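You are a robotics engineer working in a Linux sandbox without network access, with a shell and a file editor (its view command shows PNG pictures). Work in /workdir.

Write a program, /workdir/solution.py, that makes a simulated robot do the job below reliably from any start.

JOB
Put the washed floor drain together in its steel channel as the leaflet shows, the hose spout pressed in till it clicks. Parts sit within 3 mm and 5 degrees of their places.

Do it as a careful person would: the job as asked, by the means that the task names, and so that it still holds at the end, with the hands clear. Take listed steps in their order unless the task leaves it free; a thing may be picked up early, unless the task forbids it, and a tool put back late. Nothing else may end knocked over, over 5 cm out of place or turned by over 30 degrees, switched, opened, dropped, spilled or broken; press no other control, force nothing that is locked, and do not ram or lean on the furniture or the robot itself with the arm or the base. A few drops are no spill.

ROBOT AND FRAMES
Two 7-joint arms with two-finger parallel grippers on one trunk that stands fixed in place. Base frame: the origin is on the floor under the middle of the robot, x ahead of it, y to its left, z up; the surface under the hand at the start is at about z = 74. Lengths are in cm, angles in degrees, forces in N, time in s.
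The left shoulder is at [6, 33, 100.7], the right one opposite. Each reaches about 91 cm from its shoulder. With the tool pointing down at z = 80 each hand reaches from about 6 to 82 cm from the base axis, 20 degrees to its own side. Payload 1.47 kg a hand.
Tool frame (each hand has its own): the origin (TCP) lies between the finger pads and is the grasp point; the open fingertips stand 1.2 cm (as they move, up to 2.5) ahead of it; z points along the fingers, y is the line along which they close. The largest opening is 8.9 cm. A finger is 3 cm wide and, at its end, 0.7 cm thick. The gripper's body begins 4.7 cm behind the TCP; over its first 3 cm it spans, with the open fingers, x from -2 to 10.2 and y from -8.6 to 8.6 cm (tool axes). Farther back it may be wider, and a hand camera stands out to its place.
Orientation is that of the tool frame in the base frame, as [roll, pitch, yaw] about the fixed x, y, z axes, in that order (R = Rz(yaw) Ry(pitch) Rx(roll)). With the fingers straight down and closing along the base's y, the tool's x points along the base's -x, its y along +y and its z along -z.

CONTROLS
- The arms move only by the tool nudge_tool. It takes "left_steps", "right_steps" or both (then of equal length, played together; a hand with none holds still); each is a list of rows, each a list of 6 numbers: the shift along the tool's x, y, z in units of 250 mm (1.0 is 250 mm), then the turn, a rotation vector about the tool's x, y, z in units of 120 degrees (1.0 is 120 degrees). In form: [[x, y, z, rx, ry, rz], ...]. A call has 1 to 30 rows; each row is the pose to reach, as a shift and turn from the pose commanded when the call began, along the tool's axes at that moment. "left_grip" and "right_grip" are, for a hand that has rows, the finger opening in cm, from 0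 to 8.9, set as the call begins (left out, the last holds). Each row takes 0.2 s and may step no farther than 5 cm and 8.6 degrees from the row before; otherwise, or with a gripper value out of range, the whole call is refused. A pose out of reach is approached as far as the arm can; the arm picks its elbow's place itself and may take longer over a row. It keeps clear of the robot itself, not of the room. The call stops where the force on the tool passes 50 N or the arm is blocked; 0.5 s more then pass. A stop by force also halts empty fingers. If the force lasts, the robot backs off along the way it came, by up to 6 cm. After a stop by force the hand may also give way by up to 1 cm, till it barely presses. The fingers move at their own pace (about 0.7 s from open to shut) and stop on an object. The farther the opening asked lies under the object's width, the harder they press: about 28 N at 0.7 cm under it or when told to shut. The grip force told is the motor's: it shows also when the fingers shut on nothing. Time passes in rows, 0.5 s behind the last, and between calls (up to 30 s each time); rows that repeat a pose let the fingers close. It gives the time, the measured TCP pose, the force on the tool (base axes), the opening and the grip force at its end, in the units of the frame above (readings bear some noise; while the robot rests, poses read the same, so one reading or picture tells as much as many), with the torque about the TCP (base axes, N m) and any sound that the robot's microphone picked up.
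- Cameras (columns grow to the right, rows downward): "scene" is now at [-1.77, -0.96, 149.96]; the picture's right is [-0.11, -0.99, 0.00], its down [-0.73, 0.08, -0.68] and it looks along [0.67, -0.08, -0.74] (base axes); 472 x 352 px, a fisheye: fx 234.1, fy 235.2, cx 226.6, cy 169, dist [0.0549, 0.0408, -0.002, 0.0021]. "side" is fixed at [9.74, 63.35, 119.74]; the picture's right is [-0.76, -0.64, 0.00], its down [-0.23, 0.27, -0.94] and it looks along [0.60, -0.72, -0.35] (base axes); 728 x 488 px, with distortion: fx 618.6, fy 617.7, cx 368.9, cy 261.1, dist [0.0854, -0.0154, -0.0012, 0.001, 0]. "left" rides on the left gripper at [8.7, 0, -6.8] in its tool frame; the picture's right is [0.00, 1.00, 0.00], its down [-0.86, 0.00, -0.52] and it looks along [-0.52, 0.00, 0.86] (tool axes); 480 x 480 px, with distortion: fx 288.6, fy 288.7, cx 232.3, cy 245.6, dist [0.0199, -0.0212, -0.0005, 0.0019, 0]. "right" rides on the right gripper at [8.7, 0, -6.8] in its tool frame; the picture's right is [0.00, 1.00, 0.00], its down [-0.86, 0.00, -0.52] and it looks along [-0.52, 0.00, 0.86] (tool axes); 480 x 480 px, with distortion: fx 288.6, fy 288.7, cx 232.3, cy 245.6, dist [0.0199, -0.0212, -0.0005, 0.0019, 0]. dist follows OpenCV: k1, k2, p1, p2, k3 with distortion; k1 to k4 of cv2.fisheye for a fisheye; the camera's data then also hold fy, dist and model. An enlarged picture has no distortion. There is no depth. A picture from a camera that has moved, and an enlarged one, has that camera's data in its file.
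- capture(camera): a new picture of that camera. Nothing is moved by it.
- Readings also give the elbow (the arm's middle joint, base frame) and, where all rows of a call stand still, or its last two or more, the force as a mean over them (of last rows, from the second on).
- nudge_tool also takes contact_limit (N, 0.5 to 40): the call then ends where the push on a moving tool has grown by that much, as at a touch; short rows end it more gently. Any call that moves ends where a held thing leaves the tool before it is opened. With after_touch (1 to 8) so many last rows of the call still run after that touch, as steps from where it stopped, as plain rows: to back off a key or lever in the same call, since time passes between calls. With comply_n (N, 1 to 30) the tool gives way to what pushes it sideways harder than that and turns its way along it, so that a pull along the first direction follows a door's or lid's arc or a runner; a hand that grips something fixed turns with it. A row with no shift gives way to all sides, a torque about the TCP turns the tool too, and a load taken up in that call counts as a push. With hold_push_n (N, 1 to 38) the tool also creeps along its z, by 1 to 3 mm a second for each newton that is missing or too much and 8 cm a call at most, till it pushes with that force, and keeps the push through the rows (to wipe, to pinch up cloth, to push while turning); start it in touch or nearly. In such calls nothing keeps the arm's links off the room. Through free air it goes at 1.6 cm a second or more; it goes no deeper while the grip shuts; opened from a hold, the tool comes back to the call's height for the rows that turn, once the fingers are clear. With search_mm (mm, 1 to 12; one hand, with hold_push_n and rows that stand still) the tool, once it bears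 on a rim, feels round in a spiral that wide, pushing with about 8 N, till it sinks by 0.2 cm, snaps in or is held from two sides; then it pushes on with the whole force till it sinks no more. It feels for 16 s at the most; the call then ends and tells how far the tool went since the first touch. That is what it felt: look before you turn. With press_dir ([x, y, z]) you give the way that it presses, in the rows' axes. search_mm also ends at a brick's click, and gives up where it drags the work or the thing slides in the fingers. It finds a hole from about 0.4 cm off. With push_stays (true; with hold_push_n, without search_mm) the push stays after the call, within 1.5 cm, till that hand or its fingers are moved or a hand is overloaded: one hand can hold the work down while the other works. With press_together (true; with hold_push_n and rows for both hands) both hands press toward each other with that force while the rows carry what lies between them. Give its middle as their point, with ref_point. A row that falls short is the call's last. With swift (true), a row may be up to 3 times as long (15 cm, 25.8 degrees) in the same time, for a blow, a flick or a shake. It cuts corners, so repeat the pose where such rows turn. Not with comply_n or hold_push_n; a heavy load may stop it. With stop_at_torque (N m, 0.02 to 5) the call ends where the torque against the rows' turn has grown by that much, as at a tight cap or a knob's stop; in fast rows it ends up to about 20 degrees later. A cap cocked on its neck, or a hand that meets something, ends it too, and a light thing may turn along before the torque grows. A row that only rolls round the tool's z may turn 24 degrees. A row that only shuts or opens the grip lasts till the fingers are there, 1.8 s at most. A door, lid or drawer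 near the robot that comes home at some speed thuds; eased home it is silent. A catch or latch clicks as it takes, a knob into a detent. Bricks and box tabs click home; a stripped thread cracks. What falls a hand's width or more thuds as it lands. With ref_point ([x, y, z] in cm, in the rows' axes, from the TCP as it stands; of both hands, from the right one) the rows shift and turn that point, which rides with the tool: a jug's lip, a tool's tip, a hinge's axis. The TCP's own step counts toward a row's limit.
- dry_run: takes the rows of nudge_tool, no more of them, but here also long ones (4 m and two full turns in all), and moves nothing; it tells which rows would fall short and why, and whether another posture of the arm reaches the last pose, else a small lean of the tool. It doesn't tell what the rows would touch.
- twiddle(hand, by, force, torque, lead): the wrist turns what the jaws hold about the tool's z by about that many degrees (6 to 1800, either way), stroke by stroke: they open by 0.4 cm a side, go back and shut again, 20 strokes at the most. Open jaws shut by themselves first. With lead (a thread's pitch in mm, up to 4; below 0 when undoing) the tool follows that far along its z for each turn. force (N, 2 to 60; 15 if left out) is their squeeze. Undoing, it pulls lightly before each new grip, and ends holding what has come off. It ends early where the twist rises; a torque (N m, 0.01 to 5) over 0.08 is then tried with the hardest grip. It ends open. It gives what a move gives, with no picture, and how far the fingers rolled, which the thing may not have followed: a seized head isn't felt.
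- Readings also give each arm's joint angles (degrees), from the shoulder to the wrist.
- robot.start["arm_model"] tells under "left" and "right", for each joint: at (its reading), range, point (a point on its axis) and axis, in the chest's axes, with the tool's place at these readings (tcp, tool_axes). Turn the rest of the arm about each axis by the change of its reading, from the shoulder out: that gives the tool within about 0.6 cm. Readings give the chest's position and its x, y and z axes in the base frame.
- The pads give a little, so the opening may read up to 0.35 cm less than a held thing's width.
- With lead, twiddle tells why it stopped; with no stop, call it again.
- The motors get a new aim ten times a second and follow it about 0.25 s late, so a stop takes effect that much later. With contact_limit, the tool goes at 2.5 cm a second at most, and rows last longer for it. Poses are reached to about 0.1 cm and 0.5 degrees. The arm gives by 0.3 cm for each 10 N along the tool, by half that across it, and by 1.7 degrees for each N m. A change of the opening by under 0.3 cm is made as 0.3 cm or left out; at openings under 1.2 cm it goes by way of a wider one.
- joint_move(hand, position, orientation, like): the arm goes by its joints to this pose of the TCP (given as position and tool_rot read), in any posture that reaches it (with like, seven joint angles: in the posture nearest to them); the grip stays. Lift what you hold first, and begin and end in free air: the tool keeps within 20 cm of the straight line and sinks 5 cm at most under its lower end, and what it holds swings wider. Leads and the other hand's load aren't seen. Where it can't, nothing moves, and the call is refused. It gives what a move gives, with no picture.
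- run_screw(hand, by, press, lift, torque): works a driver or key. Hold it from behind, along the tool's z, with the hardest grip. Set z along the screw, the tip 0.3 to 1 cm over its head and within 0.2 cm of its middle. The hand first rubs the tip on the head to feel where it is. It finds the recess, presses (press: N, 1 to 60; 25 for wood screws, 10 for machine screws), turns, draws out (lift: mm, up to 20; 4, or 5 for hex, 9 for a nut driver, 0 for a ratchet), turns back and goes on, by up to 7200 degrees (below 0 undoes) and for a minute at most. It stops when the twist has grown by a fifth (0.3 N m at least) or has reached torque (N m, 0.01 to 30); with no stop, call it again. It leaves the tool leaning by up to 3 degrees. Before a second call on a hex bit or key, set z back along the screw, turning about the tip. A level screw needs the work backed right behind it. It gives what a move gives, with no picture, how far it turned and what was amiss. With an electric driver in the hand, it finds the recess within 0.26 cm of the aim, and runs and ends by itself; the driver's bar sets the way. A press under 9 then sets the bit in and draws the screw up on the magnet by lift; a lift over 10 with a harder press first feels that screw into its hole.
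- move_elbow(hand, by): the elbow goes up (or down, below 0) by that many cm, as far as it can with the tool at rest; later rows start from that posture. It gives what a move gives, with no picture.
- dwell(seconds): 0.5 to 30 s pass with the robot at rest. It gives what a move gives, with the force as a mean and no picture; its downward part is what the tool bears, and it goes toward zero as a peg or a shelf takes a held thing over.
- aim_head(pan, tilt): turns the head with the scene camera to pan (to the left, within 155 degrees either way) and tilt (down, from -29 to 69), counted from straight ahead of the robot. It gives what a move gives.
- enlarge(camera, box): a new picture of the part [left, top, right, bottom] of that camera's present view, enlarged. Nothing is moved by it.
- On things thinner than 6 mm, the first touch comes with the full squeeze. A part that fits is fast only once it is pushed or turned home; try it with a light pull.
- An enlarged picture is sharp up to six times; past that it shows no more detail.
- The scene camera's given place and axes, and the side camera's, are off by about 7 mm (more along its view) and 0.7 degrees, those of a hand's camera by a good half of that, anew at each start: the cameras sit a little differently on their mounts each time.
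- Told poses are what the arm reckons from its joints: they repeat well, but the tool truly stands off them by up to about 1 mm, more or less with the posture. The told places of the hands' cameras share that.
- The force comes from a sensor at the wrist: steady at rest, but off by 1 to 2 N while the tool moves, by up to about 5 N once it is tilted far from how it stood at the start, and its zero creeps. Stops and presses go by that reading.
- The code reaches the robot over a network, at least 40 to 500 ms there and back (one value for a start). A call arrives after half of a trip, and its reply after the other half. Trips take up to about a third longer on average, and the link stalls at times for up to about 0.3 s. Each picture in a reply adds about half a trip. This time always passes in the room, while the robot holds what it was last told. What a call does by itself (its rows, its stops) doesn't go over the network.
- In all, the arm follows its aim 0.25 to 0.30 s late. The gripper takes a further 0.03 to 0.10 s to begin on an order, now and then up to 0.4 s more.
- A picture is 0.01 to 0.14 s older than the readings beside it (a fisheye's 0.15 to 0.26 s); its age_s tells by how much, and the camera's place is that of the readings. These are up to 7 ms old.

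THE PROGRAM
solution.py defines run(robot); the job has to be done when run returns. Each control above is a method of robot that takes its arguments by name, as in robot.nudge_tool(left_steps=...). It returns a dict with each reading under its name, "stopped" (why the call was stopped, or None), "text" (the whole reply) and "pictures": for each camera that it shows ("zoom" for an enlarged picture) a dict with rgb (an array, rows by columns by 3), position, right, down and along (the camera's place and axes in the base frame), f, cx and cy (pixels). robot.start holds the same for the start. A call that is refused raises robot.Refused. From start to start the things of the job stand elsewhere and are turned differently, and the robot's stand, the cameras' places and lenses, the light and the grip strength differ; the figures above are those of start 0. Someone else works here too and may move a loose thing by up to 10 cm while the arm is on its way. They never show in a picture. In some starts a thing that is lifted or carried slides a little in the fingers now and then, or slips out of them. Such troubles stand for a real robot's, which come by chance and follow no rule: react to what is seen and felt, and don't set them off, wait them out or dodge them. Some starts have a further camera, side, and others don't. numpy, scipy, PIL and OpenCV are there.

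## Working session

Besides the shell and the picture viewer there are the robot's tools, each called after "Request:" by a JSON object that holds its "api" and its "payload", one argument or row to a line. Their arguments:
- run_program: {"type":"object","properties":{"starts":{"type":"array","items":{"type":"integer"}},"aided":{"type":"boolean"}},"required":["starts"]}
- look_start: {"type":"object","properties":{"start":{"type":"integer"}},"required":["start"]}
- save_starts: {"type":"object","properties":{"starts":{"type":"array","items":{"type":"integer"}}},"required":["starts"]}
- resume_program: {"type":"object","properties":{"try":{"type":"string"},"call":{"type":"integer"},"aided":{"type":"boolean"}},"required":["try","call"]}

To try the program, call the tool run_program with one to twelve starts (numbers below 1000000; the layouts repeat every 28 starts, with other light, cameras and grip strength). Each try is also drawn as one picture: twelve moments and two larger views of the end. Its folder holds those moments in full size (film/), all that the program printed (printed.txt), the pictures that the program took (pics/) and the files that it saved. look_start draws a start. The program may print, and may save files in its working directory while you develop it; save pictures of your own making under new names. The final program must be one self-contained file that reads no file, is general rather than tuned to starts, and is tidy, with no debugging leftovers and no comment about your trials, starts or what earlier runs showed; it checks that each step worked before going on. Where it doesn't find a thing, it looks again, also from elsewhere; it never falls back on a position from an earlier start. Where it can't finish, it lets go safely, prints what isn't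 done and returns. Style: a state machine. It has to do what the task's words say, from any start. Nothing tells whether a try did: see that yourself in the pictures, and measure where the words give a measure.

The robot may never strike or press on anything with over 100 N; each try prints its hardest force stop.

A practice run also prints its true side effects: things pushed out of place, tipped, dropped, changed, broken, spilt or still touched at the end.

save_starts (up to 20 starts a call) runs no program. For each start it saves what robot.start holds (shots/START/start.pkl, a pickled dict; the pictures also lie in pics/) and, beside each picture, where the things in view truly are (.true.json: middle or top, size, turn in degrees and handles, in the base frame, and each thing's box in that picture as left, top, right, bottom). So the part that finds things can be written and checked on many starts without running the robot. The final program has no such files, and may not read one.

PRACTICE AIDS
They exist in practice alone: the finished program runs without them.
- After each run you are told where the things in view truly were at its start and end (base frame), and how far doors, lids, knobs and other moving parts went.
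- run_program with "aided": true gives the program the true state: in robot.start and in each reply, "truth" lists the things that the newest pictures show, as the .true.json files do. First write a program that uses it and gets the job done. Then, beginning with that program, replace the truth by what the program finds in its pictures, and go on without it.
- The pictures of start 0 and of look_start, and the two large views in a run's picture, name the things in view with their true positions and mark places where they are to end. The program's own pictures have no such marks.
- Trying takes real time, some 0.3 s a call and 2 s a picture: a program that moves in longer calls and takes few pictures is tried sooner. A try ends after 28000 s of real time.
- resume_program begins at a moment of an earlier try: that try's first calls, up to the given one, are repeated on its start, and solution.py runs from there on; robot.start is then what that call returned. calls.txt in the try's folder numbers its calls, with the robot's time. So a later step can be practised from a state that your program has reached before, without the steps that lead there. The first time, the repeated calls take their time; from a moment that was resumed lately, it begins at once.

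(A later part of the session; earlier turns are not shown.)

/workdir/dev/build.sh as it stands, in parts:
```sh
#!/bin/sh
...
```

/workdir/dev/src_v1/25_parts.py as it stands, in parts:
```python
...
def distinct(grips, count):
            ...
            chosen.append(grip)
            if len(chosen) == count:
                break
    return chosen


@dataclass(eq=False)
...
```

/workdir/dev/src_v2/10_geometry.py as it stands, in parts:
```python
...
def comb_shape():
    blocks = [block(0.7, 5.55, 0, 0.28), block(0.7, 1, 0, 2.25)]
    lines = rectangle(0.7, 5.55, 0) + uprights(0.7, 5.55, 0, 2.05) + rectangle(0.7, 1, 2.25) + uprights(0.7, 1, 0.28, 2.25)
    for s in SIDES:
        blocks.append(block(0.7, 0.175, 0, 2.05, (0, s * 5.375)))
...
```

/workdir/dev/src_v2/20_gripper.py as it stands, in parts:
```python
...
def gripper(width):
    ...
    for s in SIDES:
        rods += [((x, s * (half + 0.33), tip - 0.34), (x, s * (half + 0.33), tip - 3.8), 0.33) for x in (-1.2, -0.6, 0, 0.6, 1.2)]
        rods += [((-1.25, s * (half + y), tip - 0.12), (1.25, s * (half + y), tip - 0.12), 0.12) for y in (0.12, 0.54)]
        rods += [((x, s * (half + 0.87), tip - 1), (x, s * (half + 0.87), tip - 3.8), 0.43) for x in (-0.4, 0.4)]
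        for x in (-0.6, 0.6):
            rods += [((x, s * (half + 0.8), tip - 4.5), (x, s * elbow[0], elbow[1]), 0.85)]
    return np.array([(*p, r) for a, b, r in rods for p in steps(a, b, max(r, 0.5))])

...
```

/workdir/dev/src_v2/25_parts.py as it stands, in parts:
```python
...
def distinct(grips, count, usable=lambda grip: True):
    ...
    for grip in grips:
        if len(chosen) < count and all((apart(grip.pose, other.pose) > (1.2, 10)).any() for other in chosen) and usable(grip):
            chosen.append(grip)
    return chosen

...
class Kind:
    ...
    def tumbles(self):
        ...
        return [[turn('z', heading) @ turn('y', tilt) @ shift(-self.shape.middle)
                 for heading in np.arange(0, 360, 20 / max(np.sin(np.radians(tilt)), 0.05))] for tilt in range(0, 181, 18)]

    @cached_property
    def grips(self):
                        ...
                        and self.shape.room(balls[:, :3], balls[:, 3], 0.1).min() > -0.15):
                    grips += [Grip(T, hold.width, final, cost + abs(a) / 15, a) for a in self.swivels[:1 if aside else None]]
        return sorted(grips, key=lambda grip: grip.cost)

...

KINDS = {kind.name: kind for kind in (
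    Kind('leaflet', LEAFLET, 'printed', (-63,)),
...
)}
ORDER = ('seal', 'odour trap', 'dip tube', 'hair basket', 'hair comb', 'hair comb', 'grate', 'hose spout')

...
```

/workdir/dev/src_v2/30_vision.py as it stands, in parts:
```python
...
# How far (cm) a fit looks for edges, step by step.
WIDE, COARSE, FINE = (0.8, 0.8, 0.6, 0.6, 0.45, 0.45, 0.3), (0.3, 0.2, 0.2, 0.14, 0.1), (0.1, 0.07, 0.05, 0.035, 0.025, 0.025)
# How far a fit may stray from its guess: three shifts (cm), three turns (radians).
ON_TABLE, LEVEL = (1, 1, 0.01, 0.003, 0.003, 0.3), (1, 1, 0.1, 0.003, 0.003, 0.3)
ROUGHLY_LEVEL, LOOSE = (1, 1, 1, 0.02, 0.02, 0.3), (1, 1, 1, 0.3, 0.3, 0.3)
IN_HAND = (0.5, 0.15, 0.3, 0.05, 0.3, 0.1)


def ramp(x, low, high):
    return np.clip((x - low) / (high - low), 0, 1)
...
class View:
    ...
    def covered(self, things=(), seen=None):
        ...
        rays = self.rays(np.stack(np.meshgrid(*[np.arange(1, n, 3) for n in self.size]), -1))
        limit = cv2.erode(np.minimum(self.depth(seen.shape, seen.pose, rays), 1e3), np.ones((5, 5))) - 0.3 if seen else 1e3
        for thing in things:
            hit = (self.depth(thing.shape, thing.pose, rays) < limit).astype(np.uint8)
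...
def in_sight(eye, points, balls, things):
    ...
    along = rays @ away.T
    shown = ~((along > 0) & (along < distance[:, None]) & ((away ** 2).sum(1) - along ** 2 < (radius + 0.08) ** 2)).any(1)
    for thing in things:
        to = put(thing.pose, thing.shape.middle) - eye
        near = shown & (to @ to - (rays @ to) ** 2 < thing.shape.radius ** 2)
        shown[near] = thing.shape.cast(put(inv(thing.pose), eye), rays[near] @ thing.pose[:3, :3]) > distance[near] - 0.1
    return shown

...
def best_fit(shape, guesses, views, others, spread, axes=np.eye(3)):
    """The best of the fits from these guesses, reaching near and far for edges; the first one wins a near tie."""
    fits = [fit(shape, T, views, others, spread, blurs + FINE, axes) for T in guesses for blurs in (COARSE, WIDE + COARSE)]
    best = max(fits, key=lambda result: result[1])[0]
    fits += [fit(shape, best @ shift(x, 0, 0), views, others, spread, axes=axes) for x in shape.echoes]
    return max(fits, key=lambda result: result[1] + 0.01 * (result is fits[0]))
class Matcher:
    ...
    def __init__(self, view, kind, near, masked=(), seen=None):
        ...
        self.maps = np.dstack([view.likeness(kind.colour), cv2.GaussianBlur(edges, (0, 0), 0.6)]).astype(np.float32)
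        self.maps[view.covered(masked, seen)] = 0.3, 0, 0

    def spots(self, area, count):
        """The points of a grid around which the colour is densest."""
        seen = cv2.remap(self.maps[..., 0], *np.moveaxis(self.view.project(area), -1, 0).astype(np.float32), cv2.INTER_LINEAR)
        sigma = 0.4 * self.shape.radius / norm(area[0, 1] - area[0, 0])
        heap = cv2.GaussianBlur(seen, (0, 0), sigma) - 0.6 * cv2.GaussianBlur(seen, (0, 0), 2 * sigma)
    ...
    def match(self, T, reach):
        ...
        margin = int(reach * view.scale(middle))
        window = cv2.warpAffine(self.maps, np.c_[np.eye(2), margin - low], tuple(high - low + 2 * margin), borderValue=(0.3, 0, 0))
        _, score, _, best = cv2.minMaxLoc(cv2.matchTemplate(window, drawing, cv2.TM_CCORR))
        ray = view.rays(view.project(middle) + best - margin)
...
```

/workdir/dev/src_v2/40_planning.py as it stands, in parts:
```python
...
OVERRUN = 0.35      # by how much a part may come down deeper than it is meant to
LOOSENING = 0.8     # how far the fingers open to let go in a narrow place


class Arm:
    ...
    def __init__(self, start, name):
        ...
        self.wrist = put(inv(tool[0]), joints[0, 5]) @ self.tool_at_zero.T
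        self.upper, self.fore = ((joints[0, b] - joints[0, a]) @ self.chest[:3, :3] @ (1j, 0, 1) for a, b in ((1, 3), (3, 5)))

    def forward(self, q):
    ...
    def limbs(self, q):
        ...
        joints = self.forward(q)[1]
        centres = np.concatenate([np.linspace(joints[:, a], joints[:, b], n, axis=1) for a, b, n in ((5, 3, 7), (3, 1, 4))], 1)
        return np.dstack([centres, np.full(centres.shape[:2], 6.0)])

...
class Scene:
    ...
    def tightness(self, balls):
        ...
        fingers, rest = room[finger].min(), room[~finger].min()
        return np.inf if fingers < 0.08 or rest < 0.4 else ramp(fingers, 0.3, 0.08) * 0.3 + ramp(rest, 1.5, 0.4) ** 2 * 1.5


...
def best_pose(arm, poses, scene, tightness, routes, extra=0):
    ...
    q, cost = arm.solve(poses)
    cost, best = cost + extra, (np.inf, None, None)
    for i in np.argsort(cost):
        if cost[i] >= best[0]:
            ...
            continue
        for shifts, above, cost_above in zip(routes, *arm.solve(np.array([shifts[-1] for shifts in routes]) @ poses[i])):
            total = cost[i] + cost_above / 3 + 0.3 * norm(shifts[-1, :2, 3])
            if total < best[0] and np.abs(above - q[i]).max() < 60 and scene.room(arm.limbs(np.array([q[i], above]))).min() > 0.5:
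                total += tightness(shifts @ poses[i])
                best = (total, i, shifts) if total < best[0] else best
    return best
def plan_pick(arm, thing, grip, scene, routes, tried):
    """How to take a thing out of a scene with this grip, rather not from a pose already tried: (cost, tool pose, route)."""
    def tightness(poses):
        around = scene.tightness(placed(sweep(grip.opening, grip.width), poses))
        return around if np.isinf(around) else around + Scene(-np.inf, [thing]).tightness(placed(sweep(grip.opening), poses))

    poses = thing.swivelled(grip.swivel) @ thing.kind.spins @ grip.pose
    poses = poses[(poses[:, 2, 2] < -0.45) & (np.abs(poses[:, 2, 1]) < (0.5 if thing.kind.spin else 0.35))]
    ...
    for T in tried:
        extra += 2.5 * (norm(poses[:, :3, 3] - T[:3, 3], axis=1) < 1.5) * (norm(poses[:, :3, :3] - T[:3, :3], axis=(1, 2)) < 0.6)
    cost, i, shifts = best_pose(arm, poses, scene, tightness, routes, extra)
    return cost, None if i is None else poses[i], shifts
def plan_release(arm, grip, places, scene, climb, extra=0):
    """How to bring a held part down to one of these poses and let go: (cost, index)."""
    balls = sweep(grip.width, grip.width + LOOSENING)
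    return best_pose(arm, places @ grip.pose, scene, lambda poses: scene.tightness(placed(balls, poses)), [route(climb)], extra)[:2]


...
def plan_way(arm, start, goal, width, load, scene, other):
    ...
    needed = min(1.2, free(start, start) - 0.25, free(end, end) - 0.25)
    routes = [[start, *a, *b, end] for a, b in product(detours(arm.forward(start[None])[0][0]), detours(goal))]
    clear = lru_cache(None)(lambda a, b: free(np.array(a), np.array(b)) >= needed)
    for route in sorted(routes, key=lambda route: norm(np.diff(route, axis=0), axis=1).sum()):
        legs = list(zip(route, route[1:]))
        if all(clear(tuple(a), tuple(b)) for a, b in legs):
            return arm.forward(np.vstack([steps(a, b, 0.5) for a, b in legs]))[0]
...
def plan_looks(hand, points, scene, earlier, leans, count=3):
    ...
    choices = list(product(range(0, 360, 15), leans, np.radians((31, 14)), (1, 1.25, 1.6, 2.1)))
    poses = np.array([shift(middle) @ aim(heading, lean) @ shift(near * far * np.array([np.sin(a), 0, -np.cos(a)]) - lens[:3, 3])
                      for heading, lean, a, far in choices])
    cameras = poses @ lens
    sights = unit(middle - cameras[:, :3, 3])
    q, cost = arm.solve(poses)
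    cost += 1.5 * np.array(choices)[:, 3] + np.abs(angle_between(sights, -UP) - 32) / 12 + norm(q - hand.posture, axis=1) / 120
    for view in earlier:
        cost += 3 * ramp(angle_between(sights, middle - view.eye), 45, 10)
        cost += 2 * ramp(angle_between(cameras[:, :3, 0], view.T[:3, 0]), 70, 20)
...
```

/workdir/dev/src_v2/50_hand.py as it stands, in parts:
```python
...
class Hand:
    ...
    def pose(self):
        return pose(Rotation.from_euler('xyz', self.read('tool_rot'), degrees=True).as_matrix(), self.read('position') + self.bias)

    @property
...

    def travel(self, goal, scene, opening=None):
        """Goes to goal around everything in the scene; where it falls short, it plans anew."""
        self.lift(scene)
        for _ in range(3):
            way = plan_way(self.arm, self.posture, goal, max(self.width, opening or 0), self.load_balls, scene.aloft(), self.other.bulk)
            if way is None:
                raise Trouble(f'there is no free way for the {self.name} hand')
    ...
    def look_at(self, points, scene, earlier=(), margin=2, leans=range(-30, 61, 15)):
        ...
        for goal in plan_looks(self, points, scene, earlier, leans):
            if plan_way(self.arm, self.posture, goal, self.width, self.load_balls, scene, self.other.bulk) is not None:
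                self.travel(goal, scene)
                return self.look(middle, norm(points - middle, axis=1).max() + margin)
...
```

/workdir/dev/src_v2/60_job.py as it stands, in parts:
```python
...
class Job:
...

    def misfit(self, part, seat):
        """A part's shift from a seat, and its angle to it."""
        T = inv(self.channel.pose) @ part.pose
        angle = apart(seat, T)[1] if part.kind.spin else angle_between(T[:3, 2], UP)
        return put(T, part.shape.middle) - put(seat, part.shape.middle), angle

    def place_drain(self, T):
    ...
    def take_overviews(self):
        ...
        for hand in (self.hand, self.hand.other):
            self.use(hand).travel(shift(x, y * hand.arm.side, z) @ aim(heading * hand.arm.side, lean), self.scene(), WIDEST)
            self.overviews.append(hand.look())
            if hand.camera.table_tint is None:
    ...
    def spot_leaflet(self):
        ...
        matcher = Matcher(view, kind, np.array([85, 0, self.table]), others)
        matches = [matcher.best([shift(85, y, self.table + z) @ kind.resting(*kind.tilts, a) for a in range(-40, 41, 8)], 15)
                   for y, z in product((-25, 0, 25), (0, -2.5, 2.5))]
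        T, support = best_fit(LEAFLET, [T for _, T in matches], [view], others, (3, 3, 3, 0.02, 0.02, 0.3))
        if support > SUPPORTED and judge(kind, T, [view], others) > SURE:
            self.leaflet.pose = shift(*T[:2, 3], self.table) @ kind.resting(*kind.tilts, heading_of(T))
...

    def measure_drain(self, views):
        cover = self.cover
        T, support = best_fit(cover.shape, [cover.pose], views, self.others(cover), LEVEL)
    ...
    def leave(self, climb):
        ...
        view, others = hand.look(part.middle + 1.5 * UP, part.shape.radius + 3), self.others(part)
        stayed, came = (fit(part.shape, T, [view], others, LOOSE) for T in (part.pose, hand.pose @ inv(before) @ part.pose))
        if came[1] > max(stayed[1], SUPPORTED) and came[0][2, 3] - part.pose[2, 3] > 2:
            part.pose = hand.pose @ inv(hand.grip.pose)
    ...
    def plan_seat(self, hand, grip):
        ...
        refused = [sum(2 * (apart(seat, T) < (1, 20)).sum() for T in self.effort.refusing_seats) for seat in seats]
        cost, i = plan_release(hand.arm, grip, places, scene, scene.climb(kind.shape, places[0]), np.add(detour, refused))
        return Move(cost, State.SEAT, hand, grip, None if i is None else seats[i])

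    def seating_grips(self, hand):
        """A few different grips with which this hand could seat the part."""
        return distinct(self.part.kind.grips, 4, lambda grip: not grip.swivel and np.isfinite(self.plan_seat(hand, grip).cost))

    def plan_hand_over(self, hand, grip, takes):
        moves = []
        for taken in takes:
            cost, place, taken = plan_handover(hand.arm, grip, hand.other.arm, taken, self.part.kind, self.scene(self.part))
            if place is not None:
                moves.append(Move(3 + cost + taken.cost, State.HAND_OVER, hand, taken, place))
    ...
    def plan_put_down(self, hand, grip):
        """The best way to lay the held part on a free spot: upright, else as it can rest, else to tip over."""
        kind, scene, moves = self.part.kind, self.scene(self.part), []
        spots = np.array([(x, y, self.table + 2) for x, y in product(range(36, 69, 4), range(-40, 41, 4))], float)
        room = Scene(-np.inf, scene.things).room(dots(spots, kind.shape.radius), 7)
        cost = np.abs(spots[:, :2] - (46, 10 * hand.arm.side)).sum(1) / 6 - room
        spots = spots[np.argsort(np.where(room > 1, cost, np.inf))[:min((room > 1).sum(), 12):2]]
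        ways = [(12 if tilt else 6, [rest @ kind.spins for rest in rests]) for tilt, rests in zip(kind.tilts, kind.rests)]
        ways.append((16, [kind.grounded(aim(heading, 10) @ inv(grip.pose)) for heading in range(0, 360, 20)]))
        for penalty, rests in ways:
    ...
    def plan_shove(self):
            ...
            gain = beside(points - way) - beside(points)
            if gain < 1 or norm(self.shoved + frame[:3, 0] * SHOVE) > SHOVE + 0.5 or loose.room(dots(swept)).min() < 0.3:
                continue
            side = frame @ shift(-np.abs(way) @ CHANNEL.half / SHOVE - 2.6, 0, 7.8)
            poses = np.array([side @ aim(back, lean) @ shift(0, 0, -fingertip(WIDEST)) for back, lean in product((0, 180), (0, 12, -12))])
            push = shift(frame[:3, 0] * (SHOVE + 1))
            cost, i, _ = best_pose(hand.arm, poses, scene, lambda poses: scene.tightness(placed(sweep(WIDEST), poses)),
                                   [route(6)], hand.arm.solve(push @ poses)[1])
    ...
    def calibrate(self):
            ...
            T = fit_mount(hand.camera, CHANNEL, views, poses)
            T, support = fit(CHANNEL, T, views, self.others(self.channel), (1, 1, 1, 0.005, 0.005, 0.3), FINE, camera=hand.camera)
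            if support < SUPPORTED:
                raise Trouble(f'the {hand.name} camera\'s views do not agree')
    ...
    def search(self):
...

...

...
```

```bash
cd /workdir; python - <<'E'
exec(open('dev/edit.py').read())
sub("""    lines = rectangle(0.7, 5.55, 0) + uprights(0.7, 5.55, 0, 2.05) + rectangle(0.7, 1, 2.25) + uprights(0.7, 1, 0.28, 2.25)
""","""    lines = (rectangle(0.7, 5.55, 0) + uprights(0.7, 5.55, 0, 2.05)
             + rectangle(0.7, 1, 2.25) + uprights(0.7, 1, 0.28, 2.25))
""")
sub("""        rods += [((x, s * (half + 0.33), tip - 0.34), (x, s * (half + 0.33), tip - 3.8), 0.33) for x in (-1.2, -0.6, 0, 0.6, 1.2)]
        rods += [((-1.25, s * (half + y), tip - 0.12), (1.25, s * (half + y), tip - 0.12), 0.12) for y in (0.12, 0.54)]
        rods += [((x, s * (half + 0.87), tip - 1), (x, s * (half + 0.87), tip - 3.8), 0.43) for x in (-0.4, 0.4)]
        for x in (-0.6, 0.6):
            rods += [((x, s * (half + 0.8), tip - 4.5), (x, s * elbow[0], elbow[1]), 0.85)]
""","""        pad, backing = s * (half + 0.33), s * (half + 0.87)
        rods += [((x, pad, tip - 0.34), (x, pad, tip - 3.8), 0.33) for x in (-1.2, -0.6, 0, 0.6, 1.2)]
        rods += [((-1.25, s * (half + y), tip - 0.12), (1.25, s * (half + y), tip - 0.12), 0.12) for y in (0.12, 0.54)]
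        rods += [((x, backing, tip - 1), (x, backing, tip - 3.8), 0.43) for x in (-0.4, 0.4)]
        rods += [((x, s * (half + 0.8), tip - 4.5), (x, s * elbow[0], elbow[1]), 0.85) for x in (-0.6, 0.6)]
""")
sub("""        if len(chosen) < count and all((apart(grip.pose, other.pose) > (1.2, 10)).any() for other in chosen) and usable(grip):
            chosen.append(grip)
""","""        if len(chosen) == count:
            break
        if all((apart(grip.pose, other.pose) > (1.2, 10)).any() for other in chosen) and usable(grip):
            chosen.append(grip)
""")
sub("""                 for heading in np.arange(0, 360, 20 / max(np.sin(np.radians(tilt)), 0.05))] for tilt in range(0, 181, 18)]
""","""                 for heading in np.arange(0, 360, 20 / max(np.sin(np.radians(tilt)), 0.05))]
                for tilt in range(0, 181, 18)]
""")
sub("""                    grips += [Grip(T, hold.width, final, cost + abs(a) / 15, a) for a in self.swivels[:1 if aside else None]]
""","""                    swivels = (0,) if aside else self.swivels
                    grips += [Grip(T, hold.width, final, cost + abs(a) / 15, a) for a in swivels]
""")
s=open('dev/src/25_parts.py').read()
a=s.index("KINDS = {kind.name"); b=s.index("ORDER = (")
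s=s[:a]+'''SEAL_HOLDS = (
    *[Hold(shift(0, s * 2.18, 1.9), 1.4, TOP, final=True, margin=-1, asides=(0,)) for s in SIDES],
    *[Hold(shift(0, s * 1.93, 0.4), 0.9, FOOT, margin=-1, asides=(0,)) for s in SIDES],
    Hold(shift(2.2, 0, 1.2) @ ON_EDGE, 2.4, range(-30, 31, 15), cost=1))
TRAP_HOLDS = (
    Hold(shift(0, 0, 4.9), 5.4, TOP + FLANK, final=True),
    Hold(shift(0, 0, 2), 4.1, FLANK),
    Hold(shift(0, 0, 0.8), 4.1, FOOT))
TUBE_HOLDS = (
    Hold(shift(0, 0, 4.45), 5.2, TOP + FLANK, final=True),
    Hold(shift(0, 0, 0.7), 2.4, FLANK))
BASKET_HOLDS = (
    Hold(shift(0, 0, 1.35), 5.4, TOP + FLANK, final=True),
    Hold(shift(0, 0, 2.25), 1.4, TOP, final=True, cost=0.8))
COMB_HOLDS = (
    Hold(shift(0, 0, 1.7) @ ACROSS, 1.4, TOP + (60,), final=True),
    *[Hold(shift(0, 0, 1.5) @ turn('y', a) @ ACROSS, 1.4, TOP, cost=2 + abs(a) / 10) for a in (-22, -12, 12, 22)],
    Hold(shift(0, 5.1, 0.8) @ ACROSS, 1.4, TOP + FOOT, cost=1),
    *[Hold(shift(0, y, 0.2) @ ACROSS, 1.4, FOOT, cost=2, depths=(1, 0.5)) for y in (0, 3.3)],
    *[Hold(shift(0, y, width / 2) @ ON_EDGE, width, TOP, cost=cost, depths=(1, 0.55, 0.25), margin=0.1)
      for y, width, cost in ((-5.1, 2.05, 1), (5.1, 2.05, 1), (-3.3, 1.95, 2), (3.3, 1.95, 2), (0, 2.25, 2))])
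GRATE_HOLDS = tuple(Hold(shift(0, 0, 1.4) @ turn('z', a), 4, TOP, final=True) for a in range(0, 180, 15))
SPOUT_HOLDS = (
    Hold(shift(0, 0, 1.65), 4.2, TOP[:5], final=True, depths=(0.3,)),
    Hold(shift(0, 0, 1.55), 4.2, FLANK, depths=(1.4, 1, 0.7), asides=(0, -0.7, 0.7)),
    Hold(shift(0, 0, 0.45), 2.9, FLANK + (-96, 96), cost=1.5, margin=0.3, depths=(1.4, 1)))

KINDS = {kind.name: kind for kind in (
    Kind('leaflet', LEAFLET, 'printed', tilts=(-63,)),
    Kind('channel', CHANNEL, 'grey', tilts=(0,), spin=180),
    Kind('seal', SEAL, 'black', tilts=(0, 72, 180), holds=SEAL_HOLDS, soft=True,
         seats=(shift(0, 0, 3.68),), mouth=1.6, entry=1.15, pusher=(4.4, 2.4)),
    Kind('odour trap', TRAP, 'blue', tilts=(0, 81, 180), holds=TRAP_HOLDS,
         seats=(shift(0, 0, 1.68),), mouth=4.4, entry=0.8, pusher=(3.9, 5.26)),
    Kind('dip tube', TUBE, 'grey', tilts=(0, 71, 180), holds=TUBE_HOLDS,
         seats=(shift(0, 0, 2.94),), mouth=4, entry=0.9, pusher=(3.6, 4.8)),
    Kind('hair basket', BASKET, 'green', tilts=(0, 90, 156, 180), holds=BASKET_HOLDS,
         seats=(shift(0, 0, 6.99),), mouth=0.75),
    Kind('hair comb', COMB, 'yellow', tilts=(0, 90, 180), spin=180, holds=COMB_HOLDS, swivels=(0, -20, 20, -38, 38),
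         seats=(shift(-8.8, 0, 7.47), shift(8.8, 0, 7.47)), mouth=3.2),
    Kind('grate', GRATE, 'grey', tilts=(0,), spin=180, holds=GRATE_HOLDS,
         seats=(shift(0, 0, 10.07),), mouth=0.7),
    Kind('hose spout', SPOUT, 'grey', tilts=(0, 58, 104, 180), holds=SPOUT_HOLDS,
         seats=(shift(0, 0, 10.8),), mouth=1.2, entry=0.4, pusher=(3.3, 2.1), clicks=True),
)}
'''+s[b:]
open('dev/src/25_parts.py','w').write(s)
sub("""WIDE, COARSE, FINE = (0.8, 0.8, 0.6, 0.6, 0.45, 0.45, 0.3), (0.3, 0.2, 0.2, 0.14, 0.1), (0.1, 0.07, 0.05, 0.035, 0.025, 0.025)
""","""WIDE = (0.8, 0.8, 0.6, 0.6, 0.45, 0.45, 0.3)
COARSE = (0.3, 0.2, 0.2, 0.14, 0.1)
FINE = (0.1, 0.07, 0.05, 0.035, 0.025, 0.025)
""")
sub("""ON_TABLE, LEVEL = (1, 1, 0.01, 0.003, 0.003, 0.3), (1, 1, 0.1, 0.003, 0.003, 0.3)
ROUGHLY_LEVEL, LOOSE = (1, 1, 1, 0.02, 0.02, 0.3), (1, 1, 1, 0.3, 0.3, 0.3)
""","""ON_TABLE = (1, 1, 0.01, 0.003, 0.003, 0.3)
LEVEL = (1, 1, 0.1, 0.003, 0.003, 0.3)
ROUGHLY_LEVEL = (1, 1, 1, 0.02, 0.02, 0.3)
LOOSE = (1, 1, 1, 0.3, 0.3, 0.3)
""")
sub("""        limit = cv2.erode(np.minimum(self.depth(seen.shape, seen.pose, rays), 1e3), np.ones((5, 5))) - 0.3 if seen else 1e3
""","""        limit = 1e3
        if seen:
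            limit = cv2.erode(np.minimum(self.depth(seen.shape, seen.pose, rays), limit), np.ones((5, 5))) - 0.3
""")
sub("""    shown = ~((along > 0) & (along < distance[:, None]) & ((away ** 2).sum(1) - along ** 2 < (radius + 0.08) ** 2)).any(1)
""","""    grazed = (away ** 2).sum(1) - along ** 2 < (radius + 0.08) ** 2
    shown = ~(grazed & (along > 0) & (along < distance[:, None])).any(1)
""")
sub("""        shown[near] = thing.shape.cast(put(inv(thing.pose), eye), rays[near] @ thing.pose[:3, :3]) > distance[near] - 0.1
""","""        depth = thing.shape.cast(put(inv(thing.pose), eye), rays[near] @ thing.pose[:3, :3])
        shown[near] = depth > distance[near] - 0.1
""")
sub("""    fits = [fit(shape, T, views, others, spread, blurs + FINE, axes) for T in guesses for blurs in (COARSE, WIDE + COARSE)]
""","""    fits = [fit(shape, T, views, others, spread, blurs + FINE, axes)
            for T, blurs in product(guesses, (COARSE, WIDE + COARSE))]
""")
sub("""        seen = cv2.remap(self.maps[..., 0], *np.moveaxis(self.view.project(area), -1, 0).astype(np.float32), cv2.INTER_LINEAR)
""","""        columns, rows = np.moveaxis(self.view.project(area), -1, 0).astype(np.float32)
        seen = cv2.remap(self.maps[..., 0], columns, rows, cv2.INTER_LINEAR)
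""")
sub("""        window = cv2.warpAffine(self.maps, np.c_[np.eye(2), margin - low], tuple(high - low + 2 * margin), borderValue=(0.3, 0, 0))
""","""        size = tuple(high - low + 2 * margin)
        window = cv2.warpAffine(self.maps, np.c_[np.eye(2), margin - low], size, borderValue=UNKNOWN)
""")
sub("""        self.maps[view.covered(masked, seen)] = 0.3, 0, 0
""","""        self.maps[view.covered(masked, seen)] = UNKNOWN
""")
sub("""IN_HAND = (0.5, 0.15, 0.3, 0.05, 0.3, 0.1)
""","""IN_HAND = (0.5, 0.15, 0.3, 0.05, 0.3, 0.1)
# The likeness and the edge that a hidden pixel counts with.
UNKNOWN = (0.3, 0, 0)
""")
sub("""        self.upper, self.fore = ((joints[0, b] - joints[0, a]) @ self.chest[:3, :3] @ (1j, 0, 1) for a, b in ((1, 3), (3, 5)))
""","""        self.upper, self.fore = np.diff(joints[0, [1, 3, 5]], axis=0) @ self.chest[:3, :3] @ (1j, 0, 1)
""")
sub("""        centres = np.concatenate([np.linspace(joints[:, a], joints[:, b], n, axis=1) for a, b, n in ((5, 3, 7), (3, 1, 4))], 1)
""","""        shoulder, elbow, wrist = joints[:, 1], joints[:, 3], joints[:, 5]
        centres = np.hstack([np.linspace(wrist, elbow, 7, axis=1), np.linspace(elbow, shoulder, 4, axis=1)])
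""")
sub("""        return np.inf if fingers < 0.08 or rest < 0.4 else ramp(fingers, 0.3, 0.08) * 0.3 + ramp(rest, 1.5, 0.4) ** 2 * 1.5
""","""        if fingers < 0.08 or rest < 0.4:
            return np.inf
        return ramp(fingers, 0.3, 0.08) * 0.3 + ramp(rest, 1.5, 0.4) ** 2 * 1.5
""")
sub("""        for shifts, above, cost_above in zip(routes, *arm.solve(np.array([shifts[-1] for shifts in routes]) @ poses[i])):
            total = cost[i] + cost_above / 3 + 0.3 * norm(shifts[-1, :2, 3])
            if total < best[0] and np.abs(above - q[i]).max() < 60 and scene.room(arm.limbs(np.array([q[i], above]))).min() > 0.5:
                total += tightness(shifts @ poses[i])
""","""        for shifts, above, cost_above in zip(routes, *arm.solve(ends @ poses[i])):
            total = cost[i] + cost_above / 3 + 0.3 * norm(shifts[-1, :2, 3])
            if (total < best[0] and np.abs(above - q[i]).max() < 60
                    and scene.room(arm.limbs(np.array([q[i], above]))).min() > 0.5):
                total += tightness(shifts @ poses[i])
""")
sub("""    cost, best = cost + extra, (np.inf, None, None)
""","""    cost, best, ends = cost + extra, (np.inf, None, None), np.array([shifts[-1] for shifts in routes])
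""")
sub('''    """How to take a thing out of a scene with this grip, rather not from a pose already tried: (cost, tool pose, route)."""
''','''    """How to take a thing out of a scene with this grip, rather not as already tried: (cost, tool pose, route)."""
''')
sub("""        return around if np.isinf(around) else around + Scene(-np.inf, [thing]).tightness(placed(sweep(grip.opening), poses))
""","""        if np.isinf(around):
            return around
        return around + Scene(-np.inf, [thing]).tightness(placed(sweep(grip.opening), poses))
""")
sub("""        extra += 2.5 * (norm(poses[:, :3, 3] - T[:3, 3], axis=1) < 1.5) * (norm(poses[:, :3, :3] - T[:3, :3], axis=(1, 2)) < 0.6)
""","""        change = (poses - T)[:, :3]
        extra += 2.5 * (norm(change[..., 3], axis=1) < 1.5) * (norm(change[..., :3], axis=(1, 2)) < 0.6)
""")
sub("""    balls = sweep(grip.width, grip.width + LOOSENING)
    return best_pose(arm, places @ grip.pose, scene, lambda poses: scene.tightness(placed(balls, poses)), [route(climb)], extra)[:2]
""","""    def tightness(poses):
        return scene.tightness(placed(sweep(grip.width, grip.width + LOOSENING), poses))

    return best_pose(arm, places @ grip.pose, scene, tightness, [route(climb)], extra)[:2]
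""")
sub("""    routes = [[start, *a, *b, end] for a, b in product(detours(arm.forward(start[None])[0][0]), detours(goal))]
    clear = lru_cache(None)(lambda a, b: free(np.array(a), np.array(b)) >= needed)
    for route in sorted(routes, key=lambda route: norm(np.diff(route, axis=0), axis=1).sum()):
        legs = list(zip(route, route[1:]))
""","""    ways = [[start, *a, *b, end] for a, b in product(detours(arm.forward(start[None])[0][0]), detours(goal))]
    clear = lru_cache(None)(lambda a, b: free(np.array(a), np.array(b)) >= needed)
    for way in sorted(ways, key=lambda way: norm(np.diff(way, axis=0), axis=1).sum()):
        legs = list(zip(way, way[1:]))
""")
sub("""    poses = np.array([shift(middle) @ aim(heading, lean) @ shift(near * far * np.array([np.sin(a), 0, -np.cos(a)]) - lens[:3, 3])
                      for heading, lean, a, far in choices])
""","""    poses = np.array([shift(middle) @ aim(heading, lean) @ shift(-lens[:3, 3])
                      @ shift(near * far * np.sin(a), 0, -near * far * np.cos(a)) for heading, lean, a, far in choices])
""")
sub("""    cost += 1.5 * np.array(choices)[:, 3] + np.abs(angle_between(sights, -UP) - 32) / 12 + norm(q - hand.posture, axis=1) / 120
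""","""    cost += 1.5 * np.array(choices)[:, 3] + np.abs(angle_between(sights, -UP) - 32) / 12
    cost += norm(q - hand.posture, axis=1) / 120
""")
sub("""        return pose(Rotation.from_euler('xyz', self.read('tool_rot'), degrees=True).as_matrix(), self.read('position') + self.bias)
""","""        return shift(self.read('position') + self.bias) @ turn('xyz', self.read('tool_rot'))
""")
sub("""            way = plan_way(self.arm, self.posture, goal, max(self.width, opening or 0), self.load_balls, scene.aloft(), self.other.bulk)
""","""            way = self.way_to(goal, scene.aloft(), opening)
""")
sub("""    def travel(self, goal, scene, opening=None):
""","""    def way_to(self, goal, scene, opening=None):
        width = max(self.width, opening or 0)
        return plan_way(self.arm, self.posture, goal, width, self.load_balls, scene, self.other.bulk)

    def travel(self, goal, scene, opening=None):
""")
sub("""            if plan_way(self.arm, self.posture, goal, self.width, self.load_balls, scene, self.other.bulk) is not None:
""","""            if self.way_to(goal, scene) is not None:
""")
sub("""            self.use(hand).travel(shift(x, y * hand.arm.side, z) @ aim(heading * hand.arm.side, lean), self.scene(), WIDEST)
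""","""            goal = shift(x, y * hand.arm.side, z) @ aim(heading * hand.arm.side, lean)
            self.use(hand).travel(goal, self.scene(), WIDEST)
""")
sub("""        matches = [matcher.best([shift(85, y, self.table + z) @ kind.resting(*kind.tilts, a) for a in range(-40, 41, 8)], 15)
                   for y, z in product((-25, 0, 25), (0, -2.5, 2.5))]
        T, support = best_fit(LEAFLET, [T for _, T in matches], [view], others, (3, 3, 3, 0.02, 0.02, 0.3))
""","""        rests = np.array([kind.resting(*kind.tilts, heading) for heading in range(-40, 41, 8)])
        guesses = [matcher.best(shift(85, y, self.table + z) @ rests, 15)[1]
                   for y, z in product((-25, 0, 25), (0, -2.5, 2.5))]
        T, support = best_fit(LEAFLET, guesses, [view], others, (3, 3, 3, 0.02, 0.02, 0.3))
""")
sub("""        stayed, came = (fit(part.shape, T, [view], others, LOOSE) for T in (part.pose, hand.pose @ inv(before) @ part.pose))
""","""        stayed = fit(part.shape, part.pose, [view], others, LOOSE)
        came = fit(part.shape, hand.pose @ inv(before) @ part.pose, [view], others, LOOSE)
""")
sub("""        cost, i = plan_release(hand.arm, grip, places, scene, scene.climb(kind.shape, places[0]), np.add(detour, refused))
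""","""        climb = scene.climb(kind.shape, places[0])
        cost, i = plan_release(hand.arm, grip, places, scene, climb, np.add(detour, refused))
""")
sub("""        return distinct(self.part.kind.grips, 4, lambda grip: not grip.swivel and np.isfinite(self.plan_seat(hand, grip).cost))
""","""        grips = [grip for grip in self.part.kind.grips if not grip.swivel]
        return distinct(grips, 4, lambda grip: np.isfinite(self.plan_seat(hand, grip).cost))
""")
sub("""        moves = []
        for taken in takes:
            cost, place, taken = plan_handover(hand.arm, grip, hand.other.arm, taken, self.part.kind, self.scene(self.part))
""","""        kind, scene, moves = self.part.kind, self.scene(self.part), []
        for take in takes:
            cost, place, taken = plan_handover(hand.arm, grip, hand.other.arm, take, kind, scene)
""")
sub("""        ways = [(12 if tilt else 6, [rest @ kind.spins for rest in rests]) for tilt, rests in zip(kind.tilts, kind.rests)]
""","""        ways = [(12 if tilt else 6, [T @ kind.spins for T in rests]) for tilt, rests in zip(kind.tilts, kind.rests)]
""")
sub("""            if gain < 1 or norm(self.shoved + frame[:3, 0] * SHOVE) > SHOVE + 0.5 or loose.room(dots(swept)).min() < 0.3:
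                continue
""","""            in_all = norm(self.shoved + frame[:3, 0] * SHOVE)
            if gain < 1 or in_all > SHOVE + 0.5 or loose.room(dots(swept)).min() < 0.3:
                continue
""")
sub("""            poses = np.array([side @ aim(back, lean) @ shift(0, 0, -fingertip(WIDEST)) for back, lean in product((0, 180), (0, 12, -12))])
""","""            poses = np.array([side @ aim(back, lean) @ shift(0, 0, -fingertip(WIDEST))
                              for back, lean in product((0, 180), (0, 12, -12))])
""")
sub("""            T, support = fit(CHANNEL, T, views, self.others(self.channel), (1, 1, 1, 0.005, 0.005, 0.3), FINE, camera=hand.camera)
""","""            others, spread = self.others(self.channel), (1, 1, 1, 0.005, 0.005, 0.3)
            T, support = fit(CHANNEL, T, views, others, spread, FINE, camera=hand.camera)
""")
sub("""            points = np.array([(*effort.last_seen[:2], self.table) + 10 * turn('z', a)[:3, 0] for a in range(0, 360, 20)])
""","""            points = put(shift(*effort.last_seen[:2], self.table) @ kind_of_ring, (10, 0, 0))
""".replace("put(shift(*effort.last_seen[:2], self.table) @ kind_of_ring, (10, 0, 0))","np.array([10 * turn('z', a)[:3, 0] for a in range(0, 360, 20)]) + (*effort.last_seen[:2], self.table)"))
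sub("""            resting, tumbled = (self.ranked([best_fit(kind.shape, [T], views, others, spread)[0] for s, T in group[:4] if s], views)[0]
                                for group, spread in ((resting, LEVEL), (tumbled, LOOSE)))
""","""            resting, tumbled = self.refitted(resting, views, LEVEL), self.refitted(tumbled, views, LOOSE)
""")
sub("""    def measure_drain(self, views):
""","""    def refitted(self, ranking, views, spread):
        \"\"\"The best of a ranking's first poses once they are fitted to all these views, with its score.\"\"\"
        shape, others = self.part.shape, self.others(self.part)
        poses = [best_fit(shape, [T], views, others, spread)[0] for score, T in ranking[:4] if score]
        return self.ranked(poses, views)[0]

    def measure_drain(self, views):
""")
sub("""        T, support = best_fit(kind.shape, (seat, part.pose, shift(0, 0, kind.mouth) @ seat), views, self.others(part), LOOSE)
""","""        guesses = seat, part.pose, shift(0, 0, kind.mouth) @ seat
        T, support = best_fit(kind.shape, guesses, views, self.others(part), LOOSE)
""")
sub("""        if kind.pusher and norm(off[:2]) < 0.8 and off[2] < kind.mouth + 0.3 and angle < 16 and effort.presses < len(PUSHES):
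            return State.PRESS
        return State.PLAN
""","""        return State.PRESS if kind.pusher and self.entered(part) and effort.presses < len(PUSHES) else State.PLAN
""")
sub("""        off, angle = self.misfit(part, part.seat)
        return State.CHECK if norm(off[:2]) < 0.8 and off[2] < kind.mouth + 0.3 and angle < 16 else State.PLAN
""","""        return State.CHECK if self.entered(part) else State.PLAN
""")
sub("""    def misfit(self, part, seat):
        \"\"\"A part's shift from a seat, and its angle to it.\"\"\"
        T = inv(self.channel.pose) @ part.pose
        angle = apart(seat, T)[1] if part.kind.spin else angle_between(T[:3, 2], UP)
        return put(T, part.shape.middle) - put(seat, part.shape.middle), angle
""","""    def misfit(self, part):
        \"\"\"A part's shift from its seat, and its angle to it.\"\"\"
        T = inv(self.channel.pose) @ part.pose
        angle = apart(part.seat, T)[1] if part.kind.spin else angle_between(T[:3, 2], UP)
        return put(T, part.shape.middle) - put(part.seat, part.shape.middle), angle

    def entered(self, part):
        \"\"\"Whether a part stands in the guide that leads to its seat.\"\"\"
        off, angle = self.misfit(part)
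        return norm(off[:2]) < 0.8 and off[2] < part.kind.mouth + 0.3 and angle < 16
""")
sub("self.misfit(part, part.seat)","self.misfit(part)",3)
sub("""            tips = Grip(shift(0, 0, height) @ aim(0, lean) @ shift(1.15 * bool(lean), 0, -fingertip(opening)), opening)
            cost, i = plan_release(hand.arm, tips, places, scene, 7)
            if i is not None:
                moves.append(Move(cost + lean / 5 + (hand is not self.hand), State.PRESS, hand, tips, places[i] @ tips.pose))
""","""            tips = Grip(shift(0, 0, height) @ aim(0, lean) @ shift(1.15 * bool(lean), 0, -fingertip(opening)), opening)
            cost, i = plan_release(hand.arm, tips, places, scene, 7)
            if i is not None:
                cost += lean / 5 + (hand is not self.hand)
                moves.append(Move(cost, State.PRESS, hand, tips, places[i] @ tips.pose))
""")
E
awk 'length>120{print FILENAME": "FNR": "length": "$0}' dev/src/*.py; dev/build.sh final
```

```text
dev/src/40_planning.py: 222: 121:         poses = [shift(UP * up + inward * back) @ T for up, back in ((4, 0), (3, 4), (9, 5), (15, 3), (15, 12), (2, 12))]
dev/src/60_job.py: 476: 122:             points = np.array([10 * turn('z', a)[:3, 0] for a in range(0, 360, 20)]) + (*effort.last_seen[:2], self.table)
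2028 solution.py
```

```bash
cd /workdir; python - <<'E'
exec(open('dev/edit.py').read())
sub("""        poses = [shift(UP * up + inward * back) @ T for up, back in ((4, 0), (3, 4), (9, 5), (15, 3), (15, 12), (2, 12))]
""","""        poses = [shift(UP * up + inward * back) @ T for up, back in DETOURS]
""")
sub("""LOOSENING = 0.8     # how far the fingers open to let go in a narrow place
""","""LOOSENING = 0.8     # how far the fingers open to let go in a narrow place
DETOURS = ((4, 0), (3, 4), (9, 5), (15, 3), (15, 12), (2, 12))      # up, and back toward the shoulder
""")
sub("""            points = np.array([10 * turn('z', a)[:3, 0] for a in range(0, 360, 20)]) + (*effort.last_seen[:2], self.table)
""","""            ring = np.array([10 * turn('z', a)[:3, 0] for a in range(0, 360, 20)])
            points = ring + (*effort.last_seen[:2], self.table)
""")
E
dev/build.sh final; cat dev/t4.py; cat dev/b2.py | head -40; (time python dev/t4.py 0 1 8) 2>&1 | cut -c1-200 | tail -32
```

```text
2030 solution.py
import glob
for f in sorted(glob.glob('/workdir/dev/src/*.py')): exec(open(f).read())
import pickle, time, sys, json
from types import SimpleNamespace as NS
np.set_printoptions(precision=2,suppress=True,linewidth=170)
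NAMES={'floor drain leaflet':'leaflet','drain channel':'channel','drain seal':'seal','drain grate':'grate'}
def layout(s):
    st=pickle.load(open(f'/workdir/shots/{s}/start.pkl','rb')); T={}
    for f in glob.glob(f'/workdir/shots/{s}/pics/*.true.json'):
        for t in json.load(open(f))['things']: T[(t['name'],tuple(t['centre']))]=t
    for f in glob.glob(f'/workdir/runs/006_start{s}/log.pkl'):
        for e in pickle.load(open(f,'rb')):
            for t in e['truth']:
                if 'leaf' in t['name']: T[('l',0)]=t
    job=Job(NS(start=st))
    for t in T.values():
        k=KINDS[NAMES.get(t['name'],t['name'])]
        if k.name=='leaflet': P=shift(t['centre'][0]-9.65+6.7,t['centre'][1],74)@k.resting(-63,t['yaw']+90)
        else: P=shift(*t['centre'][:2],74)@k.resting(t['tilt'],t['yaw'])
        free=[x for x in (job.leaflet,job.channel,*job.parts) if x.kind is k and x.pose is None]
        if free: free[0].pose=P
    return job
def describe(job):
    t0=time.time()
    try: job.plan()
    except Trouble: return 'NONE %.0fs'%(time.time()-t0),None
    m=job.move
    if m.state is State.MAKE_ROOM:
        was=job.channel.pose; way=unit(m.route[:3,3]); job.shoved+=way*SHOVE; job.place_drain(shift(way*3.4)@was)
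        text,on=describe(job); return 'SHOVE '+text,on
    on=job.plan_seat(m.hand,m.grip)
    if np.isinf(on.cost): on=job.plan_regrip(m.hand,m.grip,job.seating_grips(m.hand.other))
    return '%s %.1f l%d w%.1f t%.1f %s %.0fs'%(m.hand.name[0],m.cost,angle_between(m.target[:3,2],-UP)+.5,m.grip.width,put(m.grip.pose,(0,0,fingertip(m.grip.width)))[2],'' if on.state is State.SEAT else on.state.name,time.time()-t0),on
if __name__=='__main__':
  print({n:len(k.grips) for n,k in KINDS.items()})
  for s in sys.argv[1:]:
    job=layout(s); line='%2s'%s
    for p in job.parts:
        job.part=p; text,on=describe(job); line+=' | %s %s'%(p.kind.name[-4:],text)
        p.seat=on.target if on and on.state is State.SEAT else p.kind.seats[0]
        p.pose=job.channel.pose@p.seat; p.done=True
    print(line,flush=True)
exec(open('/workdir/dev/bench.py').read()); exec("NAMES_=NAMES\ndef layout"+open('/workdir/dev/t4.py').read().split("if __name__")[0].split("def layout")[1])
{'leaflet': 0, 'channel': 0, 'seal': 263, 'odour trap': 1385, 'dip tube': 1076, 'hair basket': 843, 'hair comb': 3511, 'grate': 1208, 'hose spout': 191}
 0 | seal r 3.0 l8 w1.4 t1.7  1s | trap l 0.4 l0 w5.4 t4.2  1s | tube l 0.6 l8 w5.2 t3.8  1s | sket l 0.4 l0 w5.4 t0.4  1s | comb r 0.3 l0 w1.4 t0.7  0s | comb r 0.4 l0 w1.4 t0.7  0s | rate r 3.9 l38 
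 1 | seal l 0.4 l0 w1.4 t0.9  1s | trap l 0.4 l0 w5.4 t4.2  1s | tube l 0.6 l8 w5.2 t3.8  1s | sket l 1.1 l15 w5.4 t0.7  2s | comb r 0.3 l0 w1.4 t0.7  0s | comb l 0.4 l0 w1.4 t0.7  0s | rate r 2.4 l30
 8 | seal r 0.5 l0 w1.4 t0.9  2s | trap l 0.7 l8 w5.4 t4.5  2s | tube r 1.0 l15 w5.2 t4.0  4s | sket l 0.8 l8 w5.4 t0.4  1s | comb r 0.4 l0 w1.4 t0.7  0s | comb l 2.8 l22 w1.4 t1.1  3s | rate r 1.5 l2

real	0m46.309s
user	0m45.932s
sys	0m0.172s
```

```bash
cd /workdir; cat > /tmp/gr.py <<'E'
exec(open('/workdir/dev/t4.py').read().split("if __name__")[0])
for s in range(14):
    job=layout(s); line='%2d'%s
    for p in job.parts[:6]:
        p.seat=p.kind.seats[0] if p is not job.parts[5] else p.kind.seats[1]; p.pose=job.channel.pose@p.seat; p.done=True
    g=job.part=job.grate; P=g.pose
    h=min(job.hands,key=lambda h:norm(g.middle-h.arm.shoulder)); d=(g.middle-h.arm.shoulder)*(1,1,0)
    line+=' at %s r %.1f'%(g.middle[:2],norm(d))
    if s in (0,2,12):
      for extra in (1,2,3,4,6,8):
        g.pose=shift(unit(d)*extra)@P
        line+=' | +%d %s'%(extra,describe(job)[0][:12])
    print(line,flush=True)
E
time python /tmp/gr.py
```

```text
 0 at [ 89.7 -29.2] r 83.8 | +1 r 4.4 l38 w4 | +2 r 5.5 l45 w4 | +3 r 6.0 l45 w4 | +4 NONE 4s | +6 NONE 4s | +8 NONE 4s
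 1 at [ 85.5 -40.4] r 79.8
 2 at [89.3 -9.9] r 86.4 | +1 NONE 4s | +2 NONE 4s | +3 NONE 4s | +4 NONE 4s | +6 NONE 4s | +8 NONE 4s
 3 at [ 76.8 -36.8] r 70.9
 4 at [ 75.2 -38.5] r 69.4
 5 at [ 88.1 -31. ] r 82.1
 6 at [ 77.5 -16.5] r 73.4
 7 at [ 82.9 -29.5] r 77.0
 8 at [ 84.2 -37.3] r 78.3
 9 at [ 82.7 -18.1] r 78.1
10 at [ 85.5 -23.8] r 80.0
11 at [ 80.1 -30.9] r 74.1
12 at [ 86.  -44.7] r 80.8 | +1 r 3.2 l30 w4 | +2 r 3.9 l30 w4 | +3 r 5.1 l45 w4 | +4 r 5.9 l45 w4 | +6 r 13.4 l45 w | +8 NONE 4s
13 at [ 88.3 -36.5] r 82.4
real	0m57.650s
user	0m56.951s
sys	0m0.136s
```

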